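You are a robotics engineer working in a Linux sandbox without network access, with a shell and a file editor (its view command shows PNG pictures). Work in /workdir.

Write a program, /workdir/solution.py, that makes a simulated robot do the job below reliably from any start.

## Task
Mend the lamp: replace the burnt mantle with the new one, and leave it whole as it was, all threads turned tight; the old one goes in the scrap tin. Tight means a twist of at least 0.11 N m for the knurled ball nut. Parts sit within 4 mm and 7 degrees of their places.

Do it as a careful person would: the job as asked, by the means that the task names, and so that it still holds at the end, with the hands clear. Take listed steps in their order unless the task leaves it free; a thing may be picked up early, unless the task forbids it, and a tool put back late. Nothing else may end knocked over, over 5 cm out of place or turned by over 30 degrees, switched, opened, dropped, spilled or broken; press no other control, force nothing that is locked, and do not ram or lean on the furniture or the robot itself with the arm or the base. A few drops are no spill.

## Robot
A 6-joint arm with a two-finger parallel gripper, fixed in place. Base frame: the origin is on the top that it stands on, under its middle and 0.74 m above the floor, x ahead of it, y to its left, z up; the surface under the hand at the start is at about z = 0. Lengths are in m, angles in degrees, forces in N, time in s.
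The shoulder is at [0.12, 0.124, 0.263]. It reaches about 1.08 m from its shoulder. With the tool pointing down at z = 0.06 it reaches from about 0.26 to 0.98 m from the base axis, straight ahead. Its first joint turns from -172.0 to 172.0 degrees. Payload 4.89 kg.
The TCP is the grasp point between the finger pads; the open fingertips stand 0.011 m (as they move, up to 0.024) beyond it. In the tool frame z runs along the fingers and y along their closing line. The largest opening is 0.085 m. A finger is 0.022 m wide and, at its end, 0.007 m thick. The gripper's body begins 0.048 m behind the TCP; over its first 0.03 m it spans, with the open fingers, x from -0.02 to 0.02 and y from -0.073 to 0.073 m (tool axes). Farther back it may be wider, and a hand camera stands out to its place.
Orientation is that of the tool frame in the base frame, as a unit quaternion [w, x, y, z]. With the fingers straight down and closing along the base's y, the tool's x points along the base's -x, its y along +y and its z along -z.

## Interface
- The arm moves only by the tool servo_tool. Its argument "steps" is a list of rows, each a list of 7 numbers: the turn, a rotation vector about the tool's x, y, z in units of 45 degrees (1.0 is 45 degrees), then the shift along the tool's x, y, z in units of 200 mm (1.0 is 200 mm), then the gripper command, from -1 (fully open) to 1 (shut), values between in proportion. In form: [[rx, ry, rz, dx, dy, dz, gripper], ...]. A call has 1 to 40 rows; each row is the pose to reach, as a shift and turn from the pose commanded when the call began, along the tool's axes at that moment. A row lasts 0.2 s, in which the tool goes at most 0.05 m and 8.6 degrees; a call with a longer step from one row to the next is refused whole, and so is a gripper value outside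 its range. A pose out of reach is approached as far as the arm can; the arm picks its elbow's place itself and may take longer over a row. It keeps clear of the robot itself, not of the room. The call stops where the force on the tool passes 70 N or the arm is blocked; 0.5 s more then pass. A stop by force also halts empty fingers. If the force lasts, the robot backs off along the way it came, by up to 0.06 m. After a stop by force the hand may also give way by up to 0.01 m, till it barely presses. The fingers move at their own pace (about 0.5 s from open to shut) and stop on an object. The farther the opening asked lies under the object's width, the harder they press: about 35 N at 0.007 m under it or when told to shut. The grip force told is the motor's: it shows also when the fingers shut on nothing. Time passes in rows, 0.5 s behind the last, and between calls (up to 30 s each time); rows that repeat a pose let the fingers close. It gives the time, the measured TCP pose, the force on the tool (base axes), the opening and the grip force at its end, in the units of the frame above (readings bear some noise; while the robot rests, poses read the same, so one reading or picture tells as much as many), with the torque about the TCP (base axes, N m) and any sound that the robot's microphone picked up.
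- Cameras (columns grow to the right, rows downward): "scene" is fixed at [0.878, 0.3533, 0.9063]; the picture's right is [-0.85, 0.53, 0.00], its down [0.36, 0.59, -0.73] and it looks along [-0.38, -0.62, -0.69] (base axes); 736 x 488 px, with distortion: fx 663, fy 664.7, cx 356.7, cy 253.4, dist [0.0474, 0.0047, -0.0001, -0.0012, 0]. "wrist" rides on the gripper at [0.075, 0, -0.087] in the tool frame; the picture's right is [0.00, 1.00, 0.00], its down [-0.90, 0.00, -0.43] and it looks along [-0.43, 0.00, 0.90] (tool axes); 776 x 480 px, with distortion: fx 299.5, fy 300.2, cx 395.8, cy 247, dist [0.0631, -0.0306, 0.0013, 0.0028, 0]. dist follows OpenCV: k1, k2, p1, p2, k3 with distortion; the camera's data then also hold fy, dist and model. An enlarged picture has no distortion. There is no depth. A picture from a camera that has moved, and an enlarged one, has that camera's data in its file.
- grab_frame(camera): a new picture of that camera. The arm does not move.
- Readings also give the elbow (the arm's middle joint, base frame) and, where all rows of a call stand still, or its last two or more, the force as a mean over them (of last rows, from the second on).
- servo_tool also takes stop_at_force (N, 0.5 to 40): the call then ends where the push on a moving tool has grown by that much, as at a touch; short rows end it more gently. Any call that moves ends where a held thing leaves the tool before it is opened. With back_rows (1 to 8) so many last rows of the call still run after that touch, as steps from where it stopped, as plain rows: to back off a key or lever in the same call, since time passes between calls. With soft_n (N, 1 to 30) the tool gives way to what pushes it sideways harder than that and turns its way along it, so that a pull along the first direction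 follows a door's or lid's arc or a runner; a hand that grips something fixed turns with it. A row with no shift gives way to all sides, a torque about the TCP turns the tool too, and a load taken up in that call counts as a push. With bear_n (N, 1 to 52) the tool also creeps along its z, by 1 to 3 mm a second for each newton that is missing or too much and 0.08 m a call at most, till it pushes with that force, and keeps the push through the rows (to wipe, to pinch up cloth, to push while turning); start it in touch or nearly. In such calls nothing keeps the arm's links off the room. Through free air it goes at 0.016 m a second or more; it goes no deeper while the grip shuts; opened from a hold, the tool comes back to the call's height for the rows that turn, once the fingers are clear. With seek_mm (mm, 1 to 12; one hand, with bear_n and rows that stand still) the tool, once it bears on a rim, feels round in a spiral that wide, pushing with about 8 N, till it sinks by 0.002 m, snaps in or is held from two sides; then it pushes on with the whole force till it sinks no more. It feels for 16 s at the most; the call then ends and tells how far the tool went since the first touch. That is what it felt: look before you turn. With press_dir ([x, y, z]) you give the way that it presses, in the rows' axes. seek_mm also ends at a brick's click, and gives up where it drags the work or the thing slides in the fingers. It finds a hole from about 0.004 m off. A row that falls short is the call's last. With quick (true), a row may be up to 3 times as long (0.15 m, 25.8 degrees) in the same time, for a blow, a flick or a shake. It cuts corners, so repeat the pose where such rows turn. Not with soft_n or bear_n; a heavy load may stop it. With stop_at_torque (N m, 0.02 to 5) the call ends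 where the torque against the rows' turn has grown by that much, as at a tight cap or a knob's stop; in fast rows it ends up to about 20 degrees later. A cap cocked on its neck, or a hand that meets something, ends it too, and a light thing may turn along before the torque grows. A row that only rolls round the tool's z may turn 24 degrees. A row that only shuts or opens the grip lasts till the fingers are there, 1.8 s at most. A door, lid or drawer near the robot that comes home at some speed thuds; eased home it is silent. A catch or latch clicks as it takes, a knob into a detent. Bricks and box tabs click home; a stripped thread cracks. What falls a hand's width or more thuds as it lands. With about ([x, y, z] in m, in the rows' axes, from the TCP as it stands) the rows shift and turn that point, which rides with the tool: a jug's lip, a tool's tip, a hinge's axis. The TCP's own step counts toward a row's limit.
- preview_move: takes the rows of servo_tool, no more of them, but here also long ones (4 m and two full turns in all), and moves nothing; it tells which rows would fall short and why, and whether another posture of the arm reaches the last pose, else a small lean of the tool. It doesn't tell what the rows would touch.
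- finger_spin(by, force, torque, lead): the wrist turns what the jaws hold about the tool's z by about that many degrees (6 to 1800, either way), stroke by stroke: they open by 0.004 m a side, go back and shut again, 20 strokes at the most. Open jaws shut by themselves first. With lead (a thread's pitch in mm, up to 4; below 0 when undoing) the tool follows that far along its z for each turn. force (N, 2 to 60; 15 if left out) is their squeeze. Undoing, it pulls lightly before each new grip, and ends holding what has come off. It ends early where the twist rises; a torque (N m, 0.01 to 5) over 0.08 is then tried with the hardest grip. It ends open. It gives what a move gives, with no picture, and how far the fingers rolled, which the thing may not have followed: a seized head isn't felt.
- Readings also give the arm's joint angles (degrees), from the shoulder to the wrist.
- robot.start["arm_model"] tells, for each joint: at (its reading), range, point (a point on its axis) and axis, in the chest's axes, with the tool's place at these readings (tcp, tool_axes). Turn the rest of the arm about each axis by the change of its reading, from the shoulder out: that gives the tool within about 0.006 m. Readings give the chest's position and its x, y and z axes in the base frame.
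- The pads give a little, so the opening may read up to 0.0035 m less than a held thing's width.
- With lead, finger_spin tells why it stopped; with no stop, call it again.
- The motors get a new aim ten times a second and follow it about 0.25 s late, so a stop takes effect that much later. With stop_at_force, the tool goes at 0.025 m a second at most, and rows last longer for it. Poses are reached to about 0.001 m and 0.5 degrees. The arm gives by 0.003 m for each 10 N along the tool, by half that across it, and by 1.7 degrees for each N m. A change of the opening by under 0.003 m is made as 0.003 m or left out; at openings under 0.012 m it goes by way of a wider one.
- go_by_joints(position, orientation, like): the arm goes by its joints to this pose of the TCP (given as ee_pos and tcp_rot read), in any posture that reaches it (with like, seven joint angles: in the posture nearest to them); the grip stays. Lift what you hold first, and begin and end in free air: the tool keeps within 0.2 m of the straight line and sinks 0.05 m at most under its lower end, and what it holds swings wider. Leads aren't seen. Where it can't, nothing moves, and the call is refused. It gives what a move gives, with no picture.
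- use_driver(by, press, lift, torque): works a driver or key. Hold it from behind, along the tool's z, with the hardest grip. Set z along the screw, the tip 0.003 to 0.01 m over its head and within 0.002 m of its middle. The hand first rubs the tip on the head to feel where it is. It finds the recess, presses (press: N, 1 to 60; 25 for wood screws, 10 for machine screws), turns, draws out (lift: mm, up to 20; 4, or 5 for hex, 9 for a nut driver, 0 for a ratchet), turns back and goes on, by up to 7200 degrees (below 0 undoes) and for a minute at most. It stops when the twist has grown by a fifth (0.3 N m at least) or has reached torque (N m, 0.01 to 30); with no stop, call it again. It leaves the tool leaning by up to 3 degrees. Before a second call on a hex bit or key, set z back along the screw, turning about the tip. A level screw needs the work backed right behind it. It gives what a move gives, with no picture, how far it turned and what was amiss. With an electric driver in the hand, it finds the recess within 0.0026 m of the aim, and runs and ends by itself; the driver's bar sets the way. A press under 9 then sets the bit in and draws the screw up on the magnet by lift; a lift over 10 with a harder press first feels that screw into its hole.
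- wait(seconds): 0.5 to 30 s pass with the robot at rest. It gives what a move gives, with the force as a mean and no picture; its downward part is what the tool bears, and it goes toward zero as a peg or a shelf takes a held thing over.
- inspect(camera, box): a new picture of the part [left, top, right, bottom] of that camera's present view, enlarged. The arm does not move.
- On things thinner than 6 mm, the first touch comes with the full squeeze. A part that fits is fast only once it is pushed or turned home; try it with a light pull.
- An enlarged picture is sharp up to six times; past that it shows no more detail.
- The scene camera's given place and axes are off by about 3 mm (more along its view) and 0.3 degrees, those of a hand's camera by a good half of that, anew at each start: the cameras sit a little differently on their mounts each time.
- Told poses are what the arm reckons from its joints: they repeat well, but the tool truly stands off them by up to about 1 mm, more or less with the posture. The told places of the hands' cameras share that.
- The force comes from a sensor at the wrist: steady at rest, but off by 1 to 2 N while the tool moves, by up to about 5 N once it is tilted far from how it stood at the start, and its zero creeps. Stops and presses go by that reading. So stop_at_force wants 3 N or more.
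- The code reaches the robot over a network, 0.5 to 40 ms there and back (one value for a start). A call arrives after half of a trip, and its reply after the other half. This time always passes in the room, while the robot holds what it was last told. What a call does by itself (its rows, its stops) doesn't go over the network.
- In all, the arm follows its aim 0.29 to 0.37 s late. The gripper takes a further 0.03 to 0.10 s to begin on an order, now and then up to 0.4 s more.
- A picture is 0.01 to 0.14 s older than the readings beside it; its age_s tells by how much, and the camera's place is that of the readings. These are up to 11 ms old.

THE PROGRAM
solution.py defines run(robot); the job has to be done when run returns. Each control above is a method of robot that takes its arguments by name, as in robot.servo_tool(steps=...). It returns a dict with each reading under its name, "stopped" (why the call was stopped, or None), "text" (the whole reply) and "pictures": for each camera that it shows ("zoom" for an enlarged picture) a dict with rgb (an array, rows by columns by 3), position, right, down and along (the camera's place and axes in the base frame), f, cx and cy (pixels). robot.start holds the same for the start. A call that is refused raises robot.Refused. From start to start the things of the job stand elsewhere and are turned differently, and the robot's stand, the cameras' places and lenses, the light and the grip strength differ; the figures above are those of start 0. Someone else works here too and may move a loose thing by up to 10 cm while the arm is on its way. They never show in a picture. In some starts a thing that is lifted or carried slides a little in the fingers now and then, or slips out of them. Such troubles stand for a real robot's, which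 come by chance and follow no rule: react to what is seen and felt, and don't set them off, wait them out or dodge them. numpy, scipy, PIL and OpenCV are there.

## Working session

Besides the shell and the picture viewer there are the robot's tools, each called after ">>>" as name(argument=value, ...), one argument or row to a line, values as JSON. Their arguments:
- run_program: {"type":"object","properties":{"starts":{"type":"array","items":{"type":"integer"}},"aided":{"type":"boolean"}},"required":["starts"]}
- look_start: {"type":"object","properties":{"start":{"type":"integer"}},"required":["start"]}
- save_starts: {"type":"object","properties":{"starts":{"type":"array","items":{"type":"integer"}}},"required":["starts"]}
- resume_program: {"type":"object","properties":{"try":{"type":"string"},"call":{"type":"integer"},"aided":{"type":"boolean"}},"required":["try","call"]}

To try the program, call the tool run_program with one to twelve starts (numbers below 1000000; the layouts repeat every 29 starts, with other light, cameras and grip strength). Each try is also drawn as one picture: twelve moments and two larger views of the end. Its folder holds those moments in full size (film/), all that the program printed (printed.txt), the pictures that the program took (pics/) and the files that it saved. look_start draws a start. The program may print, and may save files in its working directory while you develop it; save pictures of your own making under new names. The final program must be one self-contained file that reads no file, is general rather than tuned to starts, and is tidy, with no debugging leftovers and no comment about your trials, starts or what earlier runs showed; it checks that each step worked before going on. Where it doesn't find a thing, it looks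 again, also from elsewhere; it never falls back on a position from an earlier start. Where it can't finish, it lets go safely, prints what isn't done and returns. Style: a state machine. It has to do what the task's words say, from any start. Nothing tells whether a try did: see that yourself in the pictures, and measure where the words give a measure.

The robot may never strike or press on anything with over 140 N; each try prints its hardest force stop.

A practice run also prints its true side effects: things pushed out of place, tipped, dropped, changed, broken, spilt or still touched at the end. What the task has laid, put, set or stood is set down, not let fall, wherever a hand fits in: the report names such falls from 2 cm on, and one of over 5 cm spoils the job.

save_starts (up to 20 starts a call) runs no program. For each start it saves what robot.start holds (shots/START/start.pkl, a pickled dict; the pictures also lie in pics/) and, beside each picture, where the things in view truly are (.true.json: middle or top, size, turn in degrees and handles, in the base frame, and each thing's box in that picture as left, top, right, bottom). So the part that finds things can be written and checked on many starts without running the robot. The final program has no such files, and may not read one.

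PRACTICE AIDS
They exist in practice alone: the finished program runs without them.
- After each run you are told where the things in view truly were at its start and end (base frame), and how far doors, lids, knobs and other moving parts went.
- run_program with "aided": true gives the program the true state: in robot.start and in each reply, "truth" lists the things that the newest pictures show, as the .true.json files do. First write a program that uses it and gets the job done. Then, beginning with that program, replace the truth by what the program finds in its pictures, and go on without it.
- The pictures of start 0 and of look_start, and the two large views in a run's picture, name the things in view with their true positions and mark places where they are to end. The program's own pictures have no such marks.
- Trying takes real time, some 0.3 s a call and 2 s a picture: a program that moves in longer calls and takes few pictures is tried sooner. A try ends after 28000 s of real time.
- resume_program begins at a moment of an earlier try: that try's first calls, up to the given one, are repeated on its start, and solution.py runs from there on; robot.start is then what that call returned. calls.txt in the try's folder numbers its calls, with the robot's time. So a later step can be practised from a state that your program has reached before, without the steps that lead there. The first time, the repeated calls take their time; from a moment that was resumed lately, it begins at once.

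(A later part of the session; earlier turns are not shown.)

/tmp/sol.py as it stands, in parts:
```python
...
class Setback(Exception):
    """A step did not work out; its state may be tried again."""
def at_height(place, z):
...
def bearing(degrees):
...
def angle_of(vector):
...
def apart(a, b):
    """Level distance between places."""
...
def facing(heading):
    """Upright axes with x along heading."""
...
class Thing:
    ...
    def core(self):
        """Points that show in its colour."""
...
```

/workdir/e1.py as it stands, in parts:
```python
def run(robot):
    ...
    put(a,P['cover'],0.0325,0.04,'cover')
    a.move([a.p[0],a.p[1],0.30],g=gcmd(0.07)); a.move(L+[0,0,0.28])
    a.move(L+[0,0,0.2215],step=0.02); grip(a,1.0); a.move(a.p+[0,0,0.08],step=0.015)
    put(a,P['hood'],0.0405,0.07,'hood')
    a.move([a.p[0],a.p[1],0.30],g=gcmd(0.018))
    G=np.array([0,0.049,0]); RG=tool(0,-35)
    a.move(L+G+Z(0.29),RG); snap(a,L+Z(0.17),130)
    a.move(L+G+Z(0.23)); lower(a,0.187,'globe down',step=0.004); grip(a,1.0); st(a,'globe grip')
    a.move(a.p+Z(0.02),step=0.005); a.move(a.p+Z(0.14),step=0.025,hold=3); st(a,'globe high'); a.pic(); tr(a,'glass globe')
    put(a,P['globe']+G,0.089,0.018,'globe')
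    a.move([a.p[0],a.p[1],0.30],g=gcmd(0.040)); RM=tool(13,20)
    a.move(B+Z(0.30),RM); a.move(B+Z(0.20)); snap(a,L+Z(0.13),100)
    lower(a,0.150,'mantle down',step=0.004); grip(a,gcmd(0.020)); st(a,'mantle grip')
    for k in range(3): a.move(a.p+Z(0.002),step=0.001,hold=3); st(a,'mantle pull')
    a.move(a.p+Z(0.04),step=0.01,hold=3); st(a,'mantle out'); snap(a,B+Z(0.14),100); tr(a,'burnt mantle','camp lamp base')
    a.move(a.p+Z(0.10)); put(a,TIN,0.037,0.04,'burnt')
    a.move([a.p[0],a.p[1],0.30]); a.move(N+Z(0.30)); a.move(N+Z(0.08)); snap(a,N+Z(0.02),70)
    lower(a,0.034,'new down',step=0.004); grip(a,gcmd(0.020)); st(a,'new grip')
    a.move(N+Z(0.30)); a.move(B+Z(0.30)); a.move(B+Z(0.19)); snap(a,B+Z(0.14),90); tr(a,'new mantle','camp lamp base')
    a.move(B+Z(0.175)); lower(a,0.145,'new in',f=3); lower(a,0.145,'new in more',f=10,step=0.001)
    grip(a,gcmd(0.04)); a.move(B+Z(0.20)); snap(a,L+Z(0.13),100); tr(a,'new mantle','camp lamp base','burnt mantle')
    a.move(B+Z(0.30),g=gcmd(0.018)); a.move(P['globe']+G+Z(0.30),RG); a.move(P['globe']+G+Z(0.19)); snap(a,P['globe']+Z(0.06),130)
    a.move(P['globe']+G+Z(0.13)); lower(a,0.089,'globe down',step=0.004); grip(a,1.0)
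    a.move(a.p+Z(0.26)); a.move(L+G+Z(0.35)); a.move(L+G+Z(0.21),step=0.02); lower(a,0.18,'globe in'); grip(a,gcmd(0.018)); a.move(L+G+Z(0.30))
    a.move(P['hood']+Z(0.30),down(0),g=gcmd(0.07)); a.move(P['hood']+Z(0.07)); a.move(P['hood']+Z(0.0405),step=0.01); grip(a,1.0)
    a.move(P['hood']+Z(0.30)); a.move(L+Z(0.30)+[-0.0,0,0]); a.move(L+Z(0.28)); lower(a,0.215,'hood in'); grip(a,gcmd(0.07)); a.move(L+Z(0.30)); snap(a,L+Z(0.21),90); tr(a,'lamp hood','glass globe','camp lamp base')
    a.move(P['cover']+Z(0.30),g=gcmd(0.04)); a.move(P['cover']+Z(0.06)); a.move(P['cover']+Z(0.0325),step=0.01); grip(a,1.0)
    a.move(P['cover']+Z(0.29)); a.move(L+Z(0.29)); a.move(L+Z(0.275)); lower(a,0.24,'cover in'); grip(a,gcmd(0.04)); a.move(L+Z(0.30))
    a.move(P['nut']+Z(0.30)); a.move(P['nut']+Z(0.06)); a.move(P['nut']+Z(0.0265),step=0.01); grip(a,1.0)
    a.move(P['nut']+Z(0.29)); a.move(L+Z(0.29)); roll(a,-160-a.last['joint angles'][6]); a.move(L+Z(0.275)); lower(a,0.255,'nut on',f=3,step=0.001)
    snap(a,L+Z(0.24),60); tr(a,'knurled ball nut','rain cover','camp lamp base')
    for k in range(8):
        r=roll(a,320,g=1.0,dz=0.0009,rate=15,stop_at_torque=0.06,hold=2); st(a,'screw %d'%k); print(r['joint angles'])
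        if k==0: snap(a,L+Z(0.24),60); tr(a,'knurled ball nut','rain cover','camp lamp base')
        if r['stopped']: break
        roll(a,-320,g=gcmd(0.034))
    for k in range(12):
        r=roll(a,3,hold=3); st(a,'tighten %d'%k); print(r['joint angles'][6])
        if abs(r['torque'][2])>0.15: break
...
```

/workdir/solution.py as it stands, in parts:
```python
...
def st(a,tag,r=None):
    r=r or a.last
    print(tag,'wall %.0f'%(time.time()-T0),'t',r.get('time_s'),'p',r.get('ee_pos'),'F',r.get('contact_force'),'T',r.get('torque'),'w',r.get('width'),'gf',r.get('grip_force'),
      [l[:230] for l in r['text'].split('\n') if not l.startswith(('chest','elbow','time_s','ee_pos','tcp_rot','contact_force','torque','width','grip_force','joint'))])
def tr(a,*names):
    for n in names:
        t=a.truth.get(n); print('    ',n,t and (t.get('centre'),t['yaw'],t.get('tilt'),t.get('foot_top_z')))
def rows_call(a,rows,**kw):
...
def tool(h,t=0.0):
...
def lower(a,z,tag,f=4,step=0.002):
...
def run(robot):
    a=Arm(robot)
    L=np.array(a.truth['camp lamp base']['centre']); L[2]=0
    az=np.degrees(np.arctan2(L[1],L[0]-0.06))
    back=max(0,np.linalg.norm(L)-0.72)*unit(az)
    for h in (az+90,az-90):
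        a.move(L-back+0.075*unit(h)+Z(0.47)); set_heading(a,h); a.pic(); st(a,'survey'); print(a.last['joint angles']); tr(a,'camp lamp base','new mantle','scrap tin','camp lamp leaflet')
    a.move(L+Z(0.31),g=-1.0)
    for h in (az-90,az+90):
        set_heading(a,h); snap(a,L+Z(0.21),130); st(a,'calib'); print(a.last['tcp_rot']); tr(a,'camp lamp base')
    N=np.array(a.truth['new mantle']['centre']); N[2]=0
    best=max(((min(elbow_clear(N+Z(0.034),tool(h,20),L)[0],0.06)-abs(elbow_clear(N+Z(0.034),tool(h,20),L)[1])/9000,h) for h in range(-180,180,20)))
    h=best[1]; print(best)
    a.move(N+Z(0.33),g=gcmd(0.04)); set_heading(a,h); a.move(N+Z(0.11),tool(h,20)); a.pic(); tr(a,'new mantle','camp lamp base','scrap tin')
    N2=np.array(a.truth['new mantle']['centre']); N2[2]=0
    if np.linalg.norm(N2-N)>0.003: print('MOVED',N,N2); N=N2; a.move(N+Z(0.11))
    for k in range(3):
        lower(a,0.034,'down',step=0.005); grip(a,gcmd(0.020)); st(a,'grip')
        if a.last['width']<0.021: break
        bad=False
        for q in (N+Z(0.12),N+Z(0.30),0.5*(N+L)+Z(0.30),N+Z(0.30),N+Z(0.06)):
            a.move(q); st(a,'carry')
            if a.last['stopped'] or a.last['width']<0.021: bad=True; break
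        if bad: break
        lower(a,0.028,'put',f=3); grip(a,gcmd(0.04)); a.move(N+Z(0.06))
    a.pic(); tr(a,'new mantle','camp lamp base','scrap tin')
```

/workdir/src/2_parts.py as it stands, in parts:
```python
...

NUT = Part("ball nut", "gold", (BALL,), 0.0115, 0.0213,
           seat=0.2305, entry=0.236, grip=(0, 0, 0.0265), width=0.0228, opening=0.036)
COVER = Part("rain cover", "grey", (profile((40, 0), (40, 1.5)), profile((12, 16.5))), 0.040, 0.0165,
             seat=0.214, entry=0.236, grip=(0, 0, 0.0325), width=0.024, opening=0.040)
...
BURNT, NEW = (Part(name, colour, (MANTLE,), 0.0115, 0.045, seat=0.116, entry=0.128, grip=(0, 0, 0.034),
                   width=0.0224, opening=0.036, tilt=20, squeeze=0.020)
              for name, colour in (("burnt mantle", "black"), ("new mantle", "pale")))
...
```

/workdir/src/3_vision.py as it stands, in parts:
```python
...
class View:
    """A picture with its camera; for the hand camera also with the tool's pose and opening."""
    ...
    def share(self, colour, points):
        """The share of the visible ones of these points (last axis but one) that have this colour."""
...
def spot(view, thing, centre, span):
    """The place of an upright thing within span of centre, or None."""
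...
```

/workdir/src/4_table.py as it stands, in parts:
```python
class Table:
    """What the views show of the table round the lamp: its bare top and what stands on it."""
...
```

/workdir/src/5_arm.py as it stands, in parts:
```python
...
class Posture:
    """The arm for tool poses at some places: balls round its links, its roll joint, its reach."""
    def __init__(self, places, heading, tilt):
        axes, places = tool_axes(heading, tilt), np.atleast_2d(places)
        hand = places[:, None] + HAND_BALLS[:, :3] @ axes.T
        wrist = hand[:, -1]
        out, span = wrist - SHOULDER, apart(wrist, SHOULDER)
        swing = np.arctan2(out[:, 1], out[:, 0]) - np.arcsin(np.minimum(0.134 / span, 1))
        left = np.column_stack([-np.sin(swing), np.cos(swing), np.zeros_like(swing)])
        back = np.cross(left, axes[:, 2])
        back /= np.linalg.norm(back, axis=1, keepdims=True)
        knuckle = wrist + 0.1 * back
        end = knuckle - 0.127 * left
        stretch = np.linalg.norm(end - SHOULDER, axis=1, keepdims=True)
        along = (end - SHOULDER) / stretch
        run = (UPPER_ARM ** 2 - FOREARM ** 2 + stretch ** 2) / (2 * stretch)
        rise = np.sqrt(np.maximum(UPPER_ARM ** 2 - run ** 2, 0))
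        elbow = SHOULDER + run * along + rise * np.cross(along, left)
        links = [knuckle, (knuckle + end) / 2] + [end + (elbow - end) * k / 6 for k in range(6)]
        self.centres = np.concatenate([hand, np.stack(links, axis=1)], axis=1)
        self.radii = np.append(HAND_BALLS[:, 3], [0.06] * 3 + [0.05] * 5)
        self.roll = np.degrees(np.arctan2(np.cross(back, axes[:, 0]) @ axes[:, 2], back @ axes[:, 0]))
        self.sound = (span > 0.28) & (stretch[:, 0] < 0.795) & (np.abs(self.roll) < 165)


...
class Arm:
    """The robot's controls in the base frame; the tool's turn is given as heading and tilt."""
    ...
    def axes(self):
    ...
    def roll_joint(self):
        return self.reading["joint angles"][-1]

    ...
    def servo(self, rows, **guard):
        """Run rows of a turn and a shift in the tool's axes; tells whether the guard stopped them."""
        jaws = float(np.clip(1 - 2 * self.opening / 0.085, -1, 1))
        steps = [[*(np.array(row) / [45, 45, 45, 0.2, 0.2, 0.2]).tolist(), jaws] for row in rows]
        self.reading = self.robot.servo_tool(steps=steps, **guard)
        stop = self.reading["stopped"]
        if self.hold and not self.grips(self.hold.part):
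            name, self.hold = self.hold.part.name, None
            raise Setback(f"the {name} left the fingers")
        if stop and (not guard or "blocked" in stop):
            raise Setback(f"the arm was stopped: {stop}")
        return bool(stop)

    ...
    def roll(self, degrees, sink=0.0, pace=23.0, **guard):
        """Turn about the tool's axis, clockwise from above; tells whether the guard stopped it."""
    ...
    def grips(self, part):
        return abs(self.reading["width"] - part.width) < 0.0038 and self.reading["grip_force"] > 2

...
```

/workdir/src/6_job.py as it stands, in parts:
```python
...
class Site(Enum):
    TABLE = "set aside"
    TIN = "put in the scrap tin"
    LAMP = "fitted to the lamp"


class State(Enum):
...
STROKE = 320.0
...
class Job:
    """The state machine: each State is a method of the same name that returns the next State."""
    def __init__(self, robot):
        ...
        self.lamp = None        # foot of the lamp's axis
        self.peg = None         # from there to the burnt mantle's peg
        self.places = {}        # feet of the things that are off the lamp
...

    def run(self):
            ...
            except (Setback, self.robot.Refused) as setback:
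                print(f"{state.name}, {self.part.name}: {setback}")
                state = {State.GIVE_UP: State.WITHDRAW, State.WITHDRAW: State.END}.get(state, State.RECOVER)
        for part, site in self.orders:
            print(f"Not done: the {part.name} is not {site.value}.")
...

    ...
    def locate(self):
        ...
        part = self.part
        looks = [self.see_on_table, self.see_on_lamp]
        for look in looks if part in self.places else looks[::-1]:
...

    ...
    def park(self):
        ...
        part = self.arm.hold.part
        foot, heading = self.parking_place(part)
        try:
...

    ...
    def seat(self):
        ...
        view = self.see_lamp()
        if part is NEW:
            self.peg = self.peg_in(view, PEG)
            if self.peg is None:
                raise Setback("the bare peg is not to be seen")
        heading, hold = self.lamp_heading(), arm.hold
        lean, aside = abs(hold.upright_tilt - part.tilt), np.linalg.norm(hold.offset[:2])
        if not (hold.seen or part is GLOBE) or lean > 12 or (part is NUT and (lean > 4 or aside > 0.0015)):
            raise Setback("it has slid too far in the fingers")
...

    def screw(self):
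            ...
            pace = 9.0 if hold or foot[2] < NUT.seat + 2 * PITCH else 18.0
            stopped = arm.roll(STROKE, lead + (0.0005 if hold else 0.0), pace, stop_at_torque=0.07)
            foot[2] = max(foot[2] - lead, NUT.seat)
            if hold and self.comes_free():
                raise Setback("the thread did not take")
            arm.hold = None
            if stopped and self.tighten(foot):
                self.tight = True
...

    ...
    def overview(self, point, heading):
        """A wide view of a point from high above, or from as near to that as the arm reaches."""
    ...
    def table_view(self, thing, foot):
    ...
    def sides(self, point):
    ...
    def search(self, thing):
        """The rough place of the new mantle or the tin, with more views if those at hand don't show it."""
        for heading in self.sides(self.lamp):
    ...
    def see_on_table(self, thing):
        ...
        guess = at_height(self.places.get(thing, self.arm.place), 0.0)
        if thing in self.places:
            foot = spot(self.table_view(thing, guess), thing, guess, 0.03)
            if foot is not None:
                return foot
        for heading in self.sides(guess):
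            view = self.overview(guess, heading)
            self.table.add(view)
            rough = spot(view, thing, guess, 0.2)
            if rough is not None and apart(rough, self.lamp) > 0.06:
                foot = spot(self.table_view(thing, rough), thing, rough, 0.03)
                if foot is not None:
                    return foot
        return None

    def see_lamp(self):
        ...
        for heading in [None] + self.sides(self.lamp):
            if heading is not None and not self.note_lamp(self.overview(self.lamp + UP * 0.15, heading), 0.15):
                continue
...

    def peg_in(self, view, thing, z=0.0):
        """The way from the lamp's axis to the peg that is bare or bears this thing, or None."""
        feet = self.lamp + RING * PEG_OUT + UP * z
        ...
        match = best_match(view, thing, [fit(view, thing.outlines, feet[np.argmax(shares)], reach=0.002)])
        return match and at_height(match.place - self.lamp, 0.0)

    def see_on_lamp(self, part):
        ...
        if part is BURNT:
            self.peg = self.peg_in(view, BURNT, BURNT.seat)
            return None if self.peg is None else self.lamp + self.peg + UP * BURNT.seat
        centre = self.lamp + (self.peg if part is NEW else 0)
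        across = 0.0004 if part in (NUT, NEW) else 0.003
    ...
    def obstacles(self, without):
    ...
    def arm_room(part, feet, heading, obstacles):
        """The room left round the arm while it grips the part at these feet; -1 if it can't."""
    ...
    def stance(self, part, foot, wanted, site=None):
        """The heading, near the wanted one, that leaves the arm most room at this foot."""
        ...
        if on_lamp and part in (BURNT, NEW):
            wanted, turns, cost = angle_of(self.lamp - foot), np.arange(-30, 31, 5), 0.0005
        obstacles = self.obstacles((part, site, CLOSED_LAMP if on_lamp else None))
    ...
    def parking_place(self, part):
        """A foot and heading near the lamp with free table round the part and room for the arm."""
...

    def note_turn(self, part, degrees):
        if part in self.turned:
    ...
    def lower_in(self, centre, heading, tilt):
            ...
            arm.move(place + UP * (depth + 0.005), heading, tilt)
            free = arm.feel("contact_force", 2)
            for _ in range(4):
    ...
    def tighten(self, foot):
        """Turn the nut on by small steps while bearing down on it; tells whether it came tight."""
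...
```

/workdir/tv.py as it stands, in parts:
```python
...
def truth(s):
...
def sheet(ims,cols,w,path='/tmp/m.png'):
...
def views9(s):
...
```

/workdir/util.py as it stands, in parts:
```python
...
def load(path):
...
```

```bash
cd /workdir && python - <<'E'
def sub(f,pairs):
    s=open(f).read()
    for a,b in pairs:
        assert s.count(a)==1,(a,s.count(a))
        s=s.replace(a,b)
    open(f,'w').write(s)
open('ed.py','w').write('''def sub(f,pairs):
    f='/workdir/src/'+f; s=open(f).read()
    for a,b in pairs:
        assert s.count(a)==1,(a,s.count(a))
        s=s.replace(a,b)
    open(f,'w').write(s)
''')
sub('src/5_arm.py',[('''            name, self.hold = self.hold.part.name, None
            raise Setback(f"the {name} left the fingers")''','''            raise Setback("it left the fingers")'''),("np.abs(self.roll) < 165","np.abs(self.roll) < 168")])
sub('src/6_job.py',[('''{setback}")
''','''{setback}")
                self.note_loss()
'''),
('''    def note_turn(self''','''    def note_loss(self):
        """A part that has left the fingers is to be looked for beneath them."""
        arm = self.arm
        if arm.hold and not arm.grips(arm.hold.part):
            part, foot = arm.hold.part, at_height(arm.place + arm.axes @ arm.hold.offset, 0.0)
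            self.note_turn(part, arm.heading)
            self.places[part], arm.hold = foot, None
            if apart(foot, self.lamp) < 0.04:
                del self.places[part]

    def note_turn(self'''),
('''        if thing in self.places:
            foot = spot(self.table_view(thing, guess), thing, guess, 0.03)
            if foot is not None:
                return foot
        for heading in self.sides(guess):
            view = self.overview(guess, heading)
            self.table.add(view)
            rough = spot(view, thing, guess, 0.2)
            if rough is not None and apart(rough, self.lamp) > 0.06:
                foot = spot(self.table_view(thing, rough), thing, rough, 0.03)
                if foot is not None:
                    return foot
        return None
''','''        foot = self.see_closely(thing, guess) if thing in self.places else None
        for heading in self.sides(guess):
            if foot is not None:
                break
            view = self.overview(guess, heading)
            self.table.add(view)
            rough = spot(view, thing, guess, 0.2)
            if rough is not None and apart(rough, self.lamp) > 0.06:
                foot = self.see_closely(thing, rough)
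        return foot

    def see_closely(self, thing, guess):
        for _ in range(3):
            foot = spot(self.table_view(thing, guess), thing, guess, 0.03)
            if foot is None or apart(foot, guess) < 0.018:
                return foot
            guess = foot
        return None
'''),
('''        if part is NEW:
            self.peg = self.peg_in(view, PEG)
            if self.peg is None:
                raise Setback("the bare peg is not to be seen")
''','''        if part is NEW and not self.note_peg(view, PEG):
            raise Setback("the bare peg is not to be seen")
'''),
('''    def peg_in(self, view, thing, z=0.0):
        """The way from the lamp's axis to the peg that is bare or bears this thing, or None."""''','''    def note_peg(self, view, thing, z=0.0):
        """Find the peg that is bare or bears this thing; tells whether there is one."""'''),
('''        return match and at_height(match.place - self.lamp, 0.0)
''','''        if match:
            self.peg = at_height(match.place - self.lamp, 0.0)
        return match is not None
'''),
('''            self.peg = self.peg_in(view, BURNT, BURNT.seat)
            return None if self.peg is None else self.lamp + self.peg + UP * BURNT.seat
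''','''            return self.lamp + self.peg + UP * part.seat if self.note_peg(view, part, part.seat) else None
'''),
("np.arange(-30, 31, 5)","np.arange(-16, 17, 4)"),
('''            stopped = arm.roll(STROKE, lead + (0.0005 if hold else 0.0), pace, stop_at_torque=0.07)
            foot[2] = max(foot[2] - lead, NUT.seat)
''','''            before = arm.roll_joint
            stopped = arm.roll(STROKE, lead + (0.0005 if hold else 0.0), pace, stop_at_torque=0.07)
            foot[2] = max(foot[2] - PITCH * (arm.roll_joint - before) / 360, NUT.seat)
'''),
("if stopped and self.tighten(foot):","if stopped and foot[2] < NUT.seat + 2.5 * PITCH and self.tighten(foot):"),
])
E
cat > dbg.py <<'E'


# ---- development logging
import time as _t, traceback as _tb, pickle as _pk
_T0=_t.time(); _f=open('log.txt','w'); _truth={}; _N=[0]
np.set_printoptions(precision=1,suppress=True,linewidth=200)
def _log(*a): print(*a,file=_f,flush=True)
def _mm(v): return None if v is None else np.round(np.asarray(v,float)*1e3,1).tolist()
_names={'ball nut':'knurled ball nut','rain cover':'rain cover','hood':'lamp hood','globe':'glass globe','burnt mantle':'burnt mantle','new mantle':'new mantle','lamp':'camp lamp base','scrap tin':'scrap tin'}
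def _tr(name):
    t=_truth.get(_names.get(name)); return t and ('T',t.get('centre'),t.get('yaw'),t.get('tilt'),t.get('foot_top_z'))
class _Robot:
    def __init__(s,r): s.r=r; s.start=r.start; s.Refused=r.Refused
    def __getattr__(s,n):
        def call(**kw):
            _N[0]+=1; o=getattr(s.r,n)(**kw); t=o.get('truth')
            if t:
                for x in (t.get('things',t) if isinstance(t,dict) else t): _truth[x['name']]=x
            if n=='servo_tool':
                ex=[l[:150] for l in o['text'].split('\n') if not l.startswith(('chest','elbow','time_s','ee_pos','tcp_rot','contact_force','torque','width','grip_force','joint','mean force','stops so','hardest'))]
                _log('   #%d'%_N[0],'t',o['time_s'],'n',len(kw['steps']),{k:v for k,v in kw.items() if k!='steps'} or '',_mm(o['ee_pos']),'j6',o['joint angles'][6],'F',o['contact_force'],'Tz',o['torque'][2],'w',o['width'],o['grip_force'],*ex)
            else: _log('  #%d'%_N[0],n,kw,'wall %.0f'%(_t.time()-_T0))
            return o
        return call
def _wrap(cls,name,show):
    f=getattr(cls,name)
    def g(s,*a,**k):
        r=f(s,*a,**k); show(s,r,*a); return r
    setattr(cls,name,g)
def _state(name):
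    f=getattr(Job,name)
    def g(s):
        _log('==',name,s.part.name,'call',_N[0],'t',s.arm.reading['time_s'],'wall %.0f'%(_t.time()-_T0))
        try: return f(s)
        except Exception as e: _log('!! ',repr(e)); raise
    setattr(Job,name,g)
for _s in State:
    if _s is not State.END: _state(_s.name.lower())
_wrap(Job,'survey',lambda s,r:_log(' mount',_mm(s.arm.mount[:3]),np.round(np.degrees(s.arm.mount[3:]),2).tolist(),'lamp',_mm(s.lamp),_tr('lamp'),{k.name:_mm(v) for k,v in s.places.items()}))
_wrap(Job,'note_lamp',lambda s,r,*a:_log(' lamp',r,_mm(s.lamp),_tr('lamp')))
_wrap(Job,'note_peg',lambda s,r,*a:_log(' peg',r,_mm(s.peg),None if s.peg is None else '%.1f deg'%angle_of(s.peg)))
_wrap(Job,'see_on_lamp',lambda s,r,p:_log(' on lamp',p.name,_mm(r),_tr(p.name)))
_wrap(Job,'see_on_table',lambda s,r,p:_log(' on table',p.name,_mm(r),_tr(p.name)))
_wrap(Job,'parking_place',lambda s,r,p:_log(' parking',p.name,_mm(r[0]),round(r[1]),'room %.3f'%s.arm_room(p,r[0],r[1],s.obstacles((p,)))[0]))
_wrap(Job,'stance',lambda s,r,p,f,w,site=None:_log(' stance',p.name,round(r),'wanted',round(w),'room %.3f'%s.arm_room(p,f,r,s.obstacles((p,site,CLOSED_LAMP if apart(f,s.lamp)<0.04 else None)))[0]))
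_wrap(Hold,'watch',lambda s,r,v:_log(' hold',s.part.name,s.seen,'off nominal',_mm(facing(angle_of(v.tool[:,1])-90).T@v.tool@s.offset+s.part.grip),'lean',np.round(np.degrees((facing(angle_of(v.tool[:,1])-90).T@v.tool@s.axes)[:2,2]),1).tolist(),'centre',_mm(v.tcp+v.tool@(s.offset+s.axes[:,2]*s.part.height/2)),_tr(s.part.name)))
_bm=best_match
def best_match(view,thing,matches):
    r=_bm(view,thing,matches); _log('  match',thing.name,[(round(float(m.support),2),round(float(view.share(thing.colour,m.place+thing.core@m.axes.T)),2)) for m in matches]); return r
_look=Arm.look; _poses=[]
def _lk(s,points=None):
    h=s.hold and (s.hold.part.name,s.hold.offset.copy(),s.hold.axes.copy())
    v=_look(s,points); _poses.append(dict(call=_N[0],tcp=s.place,width=s.reading['width'],mount=s.mount,hold=h,truth=dict(_truth))); _pk.dump(_poses,open('poses.pkl','wb')); return v
Arm.look=_lk
def run(robot):
    try: Job(_Robot(robot)).run()
    except Exception: _log(_tb.format_exc()); print(_tb.format_exc()[-700:])
E
cat > mk.sh <<'E'
#!/bin/bash
cd /workdir; cat src/[0-9]_*.py > solution.py; [ "$1" = dbg ] && cat dbg.py >> solution.py; python -c "
import ast;ast.parse(open('/workdir/solution.py').read())" && wc -l solution.py
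E
chmod +x mk.sh; ./mk.sh dbg
cat > t8.py <<'E'
# dry run of the planning code on stored survey views
import os; os.chdir('/workdir')
from tv import *
exec(''.join(open(f).read() for f in sorted(glob.glob('/workdir/src/[5-9]_*.py'))))
ims=[]
for s in [1,4,5,6,12,14,21,25]:
    d=pickle.load(open(f'shots/{s}/start.pkl','rb')); T=truth(s); L=T['camp lamp base']
    class R: start=d
    j=Job(R); j.views=[View(d['pictures']['scene']),View(d['pictures']['wrist'],d['ee_pos'],d['width'])]+views9(s)[0]
    j.lamp=L; j.table=Table(L)
    for v in j.views: j.table.add(v)
    for k in (NEW,TIN): j.places[k]=j.search(k)
    out=['roll %.1f %.1f'%(Posture(j.arm.place,j.arm.heading,j.arm.tilt).roll[0],j.arm.roll_joint)]; t=time.time()
    for p in (NUT,COVER,HOOD,GLOBE):
        f,h=j.parking_place(p); out.append('%s %.2f h%d r%.3f'%(p.name,apart(f,L),h,j.arm_room(p,f,h,j.obstacles((p,)))[0])); j.places[p]=f
    for p,k in ((BURNT,TIN),(NEW,NEW),(GLOBE,GLOBE),(HOOD,HOOD),(COVER,COVER),(NUT,NUT)):
        h=j.stance(p,j.places[k],0,k); out.append('%s h%d r%.3f'%(k.name[:4],h,j.arm_room(p,j.places[k],h,j.obstacles((p,k)))[0]))
    rooms=[]
    for a in range(0,360,30):
        f=L+bearing(a)*PEG_OUT+UP*.116; h=j.stance(NEW,f,0); rooms.append(j.arm_room(NEW,f,h,j.obstacles((NEW,CLOSED_LAMP)))[0])
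    print(s,*out,'peg rooms min %.3f'%min(rooms),'%.1fs'%(time.time()-t),sep=' | ')
    tb=j.table; im=np.zeros(tb.top.shape+(3,),np.uint8); im[tb.seen]=60; im[tb.wood]=(120,70,30); im[tb.top]=(220,190,140)
    im=cv2.resize(im,None,fx=4,fy=4,interpolation=cv2.INTER_NEAREST)
    for k,f in {**j.places,CLOSED_LAMP:L}.items():
        q=(f-tb.cells[0,0])/0.01*4+2; cv2.circle(im,(int(q[1]),int(q[0])),int(k.radius*400),(255,0,0) if k in (NEW,TIN) else (0,0,255),2)
    ims.append(im[::-1,::-1].copy())
sheet(ims,4,400)
E
python t8.py
```

```text
1294 solution.py
1 | roll -53.3 -53.3 | ball nut 0.21 h0 r0.070 | rain cover 0.30 h0 r0.070 | hood 0.26 h0 r0.058 | globe 0.26 h0 r0.060 | scra h-120 r0.070 | new  h135 r0.006 | glob h-15 r0.063 | hood h0 r0.058 | rain h0 r0.070 | ball h0 r0.070 | peg rooms min 0.062 | 1.2sTraceback (most recent call last):
  File "/workdir/t8.py", line 20, in <module>
    f=L+bearing(a)*PEG_OUT+UP*.116; h=j.stance(NEW,f,0); rooms.append(j.arm_room(NEW,f,h,j.obstacles((NEW,CLOSED_LAMP)))[0])
                                      ~~~~~~~~^^^^^^^^^
  File "<string>", line 634, in stance
tv.Setback: the arm has no room to get at it
```

View /tmp/m.png

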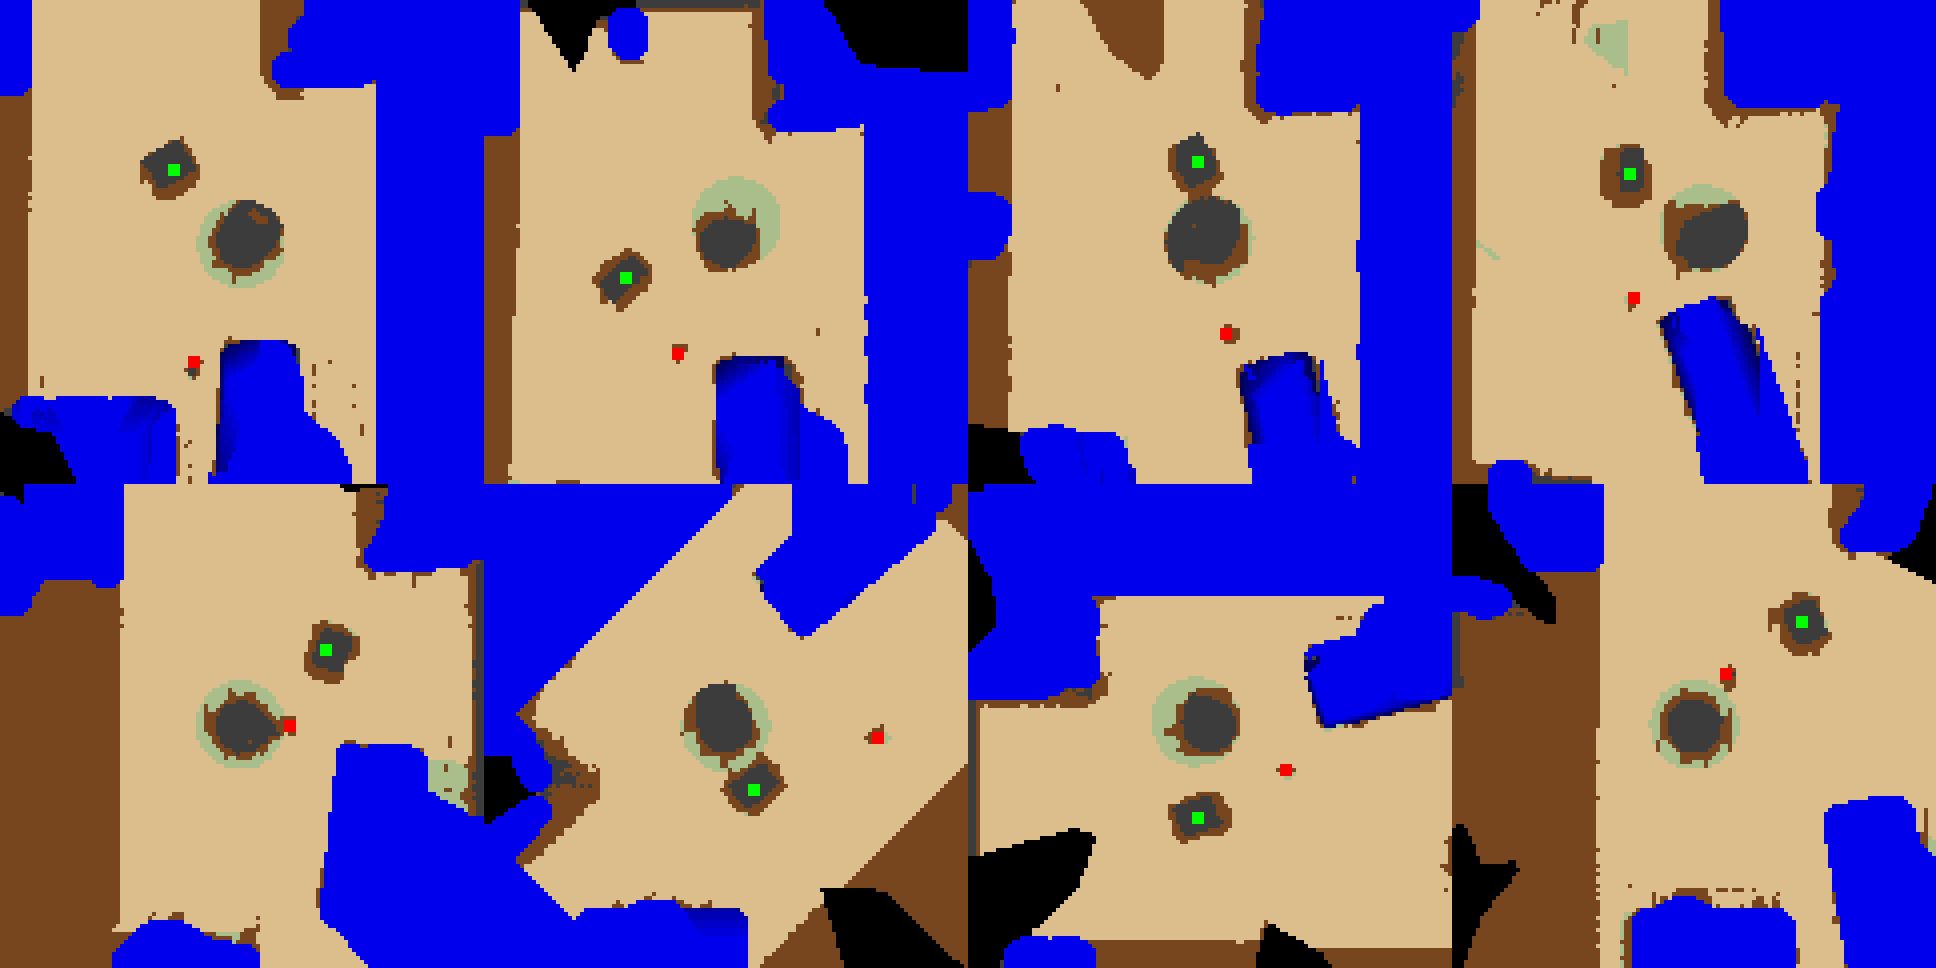

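```bash
cd /workdir && python - <<'E'
from ed import sub
sub('2_parts.py',[("tilt=20,","tilt=12,")])
sub('5_arm.py',[("< 0.795","< 0.805")])
sub('6_job.py',[("lean > 12","lean > 6")])
E
python t8.py
```

```text
1 | roll -53.3 -53.3 | ball nut 0.21 h0 r0.070 | rain cover 0.30 h0 r0.070 | hood 0.27 h0 r0.068 | globe 0.26 h0 r0.060 | scra h-135 r0.055 | new  h-135 r-0.019 | glob h-15 r0.063 | hood h0 r0.068 | rain h0 r0.070 | ball h0 r0.070 | peg rooms min 0.070 | 1.5s
4 | roll -78.7 -78.7 | ball nut 0.28 h0 r0.070 | rain cover 0.41 h0 r0.070 | hood 0.49 h0 r0.070 | globe 0.18 h60 r0.070 | scra h0 r0.070 | new  h-75 r0.066 | glob h60 r0.070 | hood h0 r0.070 | rain h0 r0.070 | ball h0 r0.070 | peg rooms min 0.070 | 1.1s
5 | roll -88.8 -88.8 | ball nut 0.20 h0 r0.070 | rain cover 0.23 h0 r0.070 | hood 0.36 h0 r0.070 | globe 0.27 h0 r0.068 | scra h-165 r0.026 | new  h-120 r0.070 | glob h-15 r0.070 | hood h0 r0.070 | rain h0 r0.070 | ball h0 r0.070 | peg rooms min 0.070 | 1.6s
6 | roll -74.2 -74.2 | ball nut 0.24 h0 r0.070 | rain cover 0.35 h0 r0.070 | hood 0.39 h0 r0.070 | globe 0.40 h0 r0.070 | scra h-120 r0.045 | new  h-90 r0.070 | glob h0 r0.070 | hood h0 r0.070 | rain h0 r0.070 | ball h45 r0.068 | peg rooms min 0.005 | 1.1s
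12 | roll -19.7 -19.7 | ball nut 0.20 h0 r0.070 | rain cover 0.21 h0 r0.070 | hood 0.33 h0 r0.070 | globe 0.32 h0 r0.070 | scra h-135 r0.051 | new  h45 r-0.002 | glob h0 r0.070 | hood h0 r0.070 | rain h0 r0.070 | ball h15 r0.061 | peg rooms min 0.070 | 1.8s
14 | roll -61.6 -61.6 | ball nut 0.20 h0 r0.070 | rain cover 0.24 h0 r0.070 | hood 0.25 h0 r0.067 | globe 0.32 h0 r0.070 | scra h15 r0.067 | new  h0 r0.070 | glob h0 r0.070 | hood h0 r0.067 | rain h0 r0.070 | ball h-165 r0.064 | peg rooms min 0.070 | 1.1s
21 | roll 37.2 37.2 | ball nut 0.29 h0 r0.070 | rain cover 0.36 h0 r0.070 | hood 0.47 h0 r0.070 | globe 0.39 h0 r0.070 | scra h-15 r0.070 | new  h15 r0.056 | glob h0 r0.070 | hood h0 r0.070 | rain h0 r0.070 | ball h135 r0.057 | peg rooms min 0.061 | 1.3s
25 | roll -32.0 -32.0 | ball nut 0.20 h0 r0.070 | rain cover 0.22 h0 r0.070 | hood 0.28 h0 r0.070 | globe 0.22 h-30 r0.070 | scra h30 r0.070 | new  h135 r0.037 | glob h-15 r0.070 | hood h0 r0.070 | rain h0 r0.070 | ball h0 r0.070 | peg rooms min 0.070 | 1.5s
```

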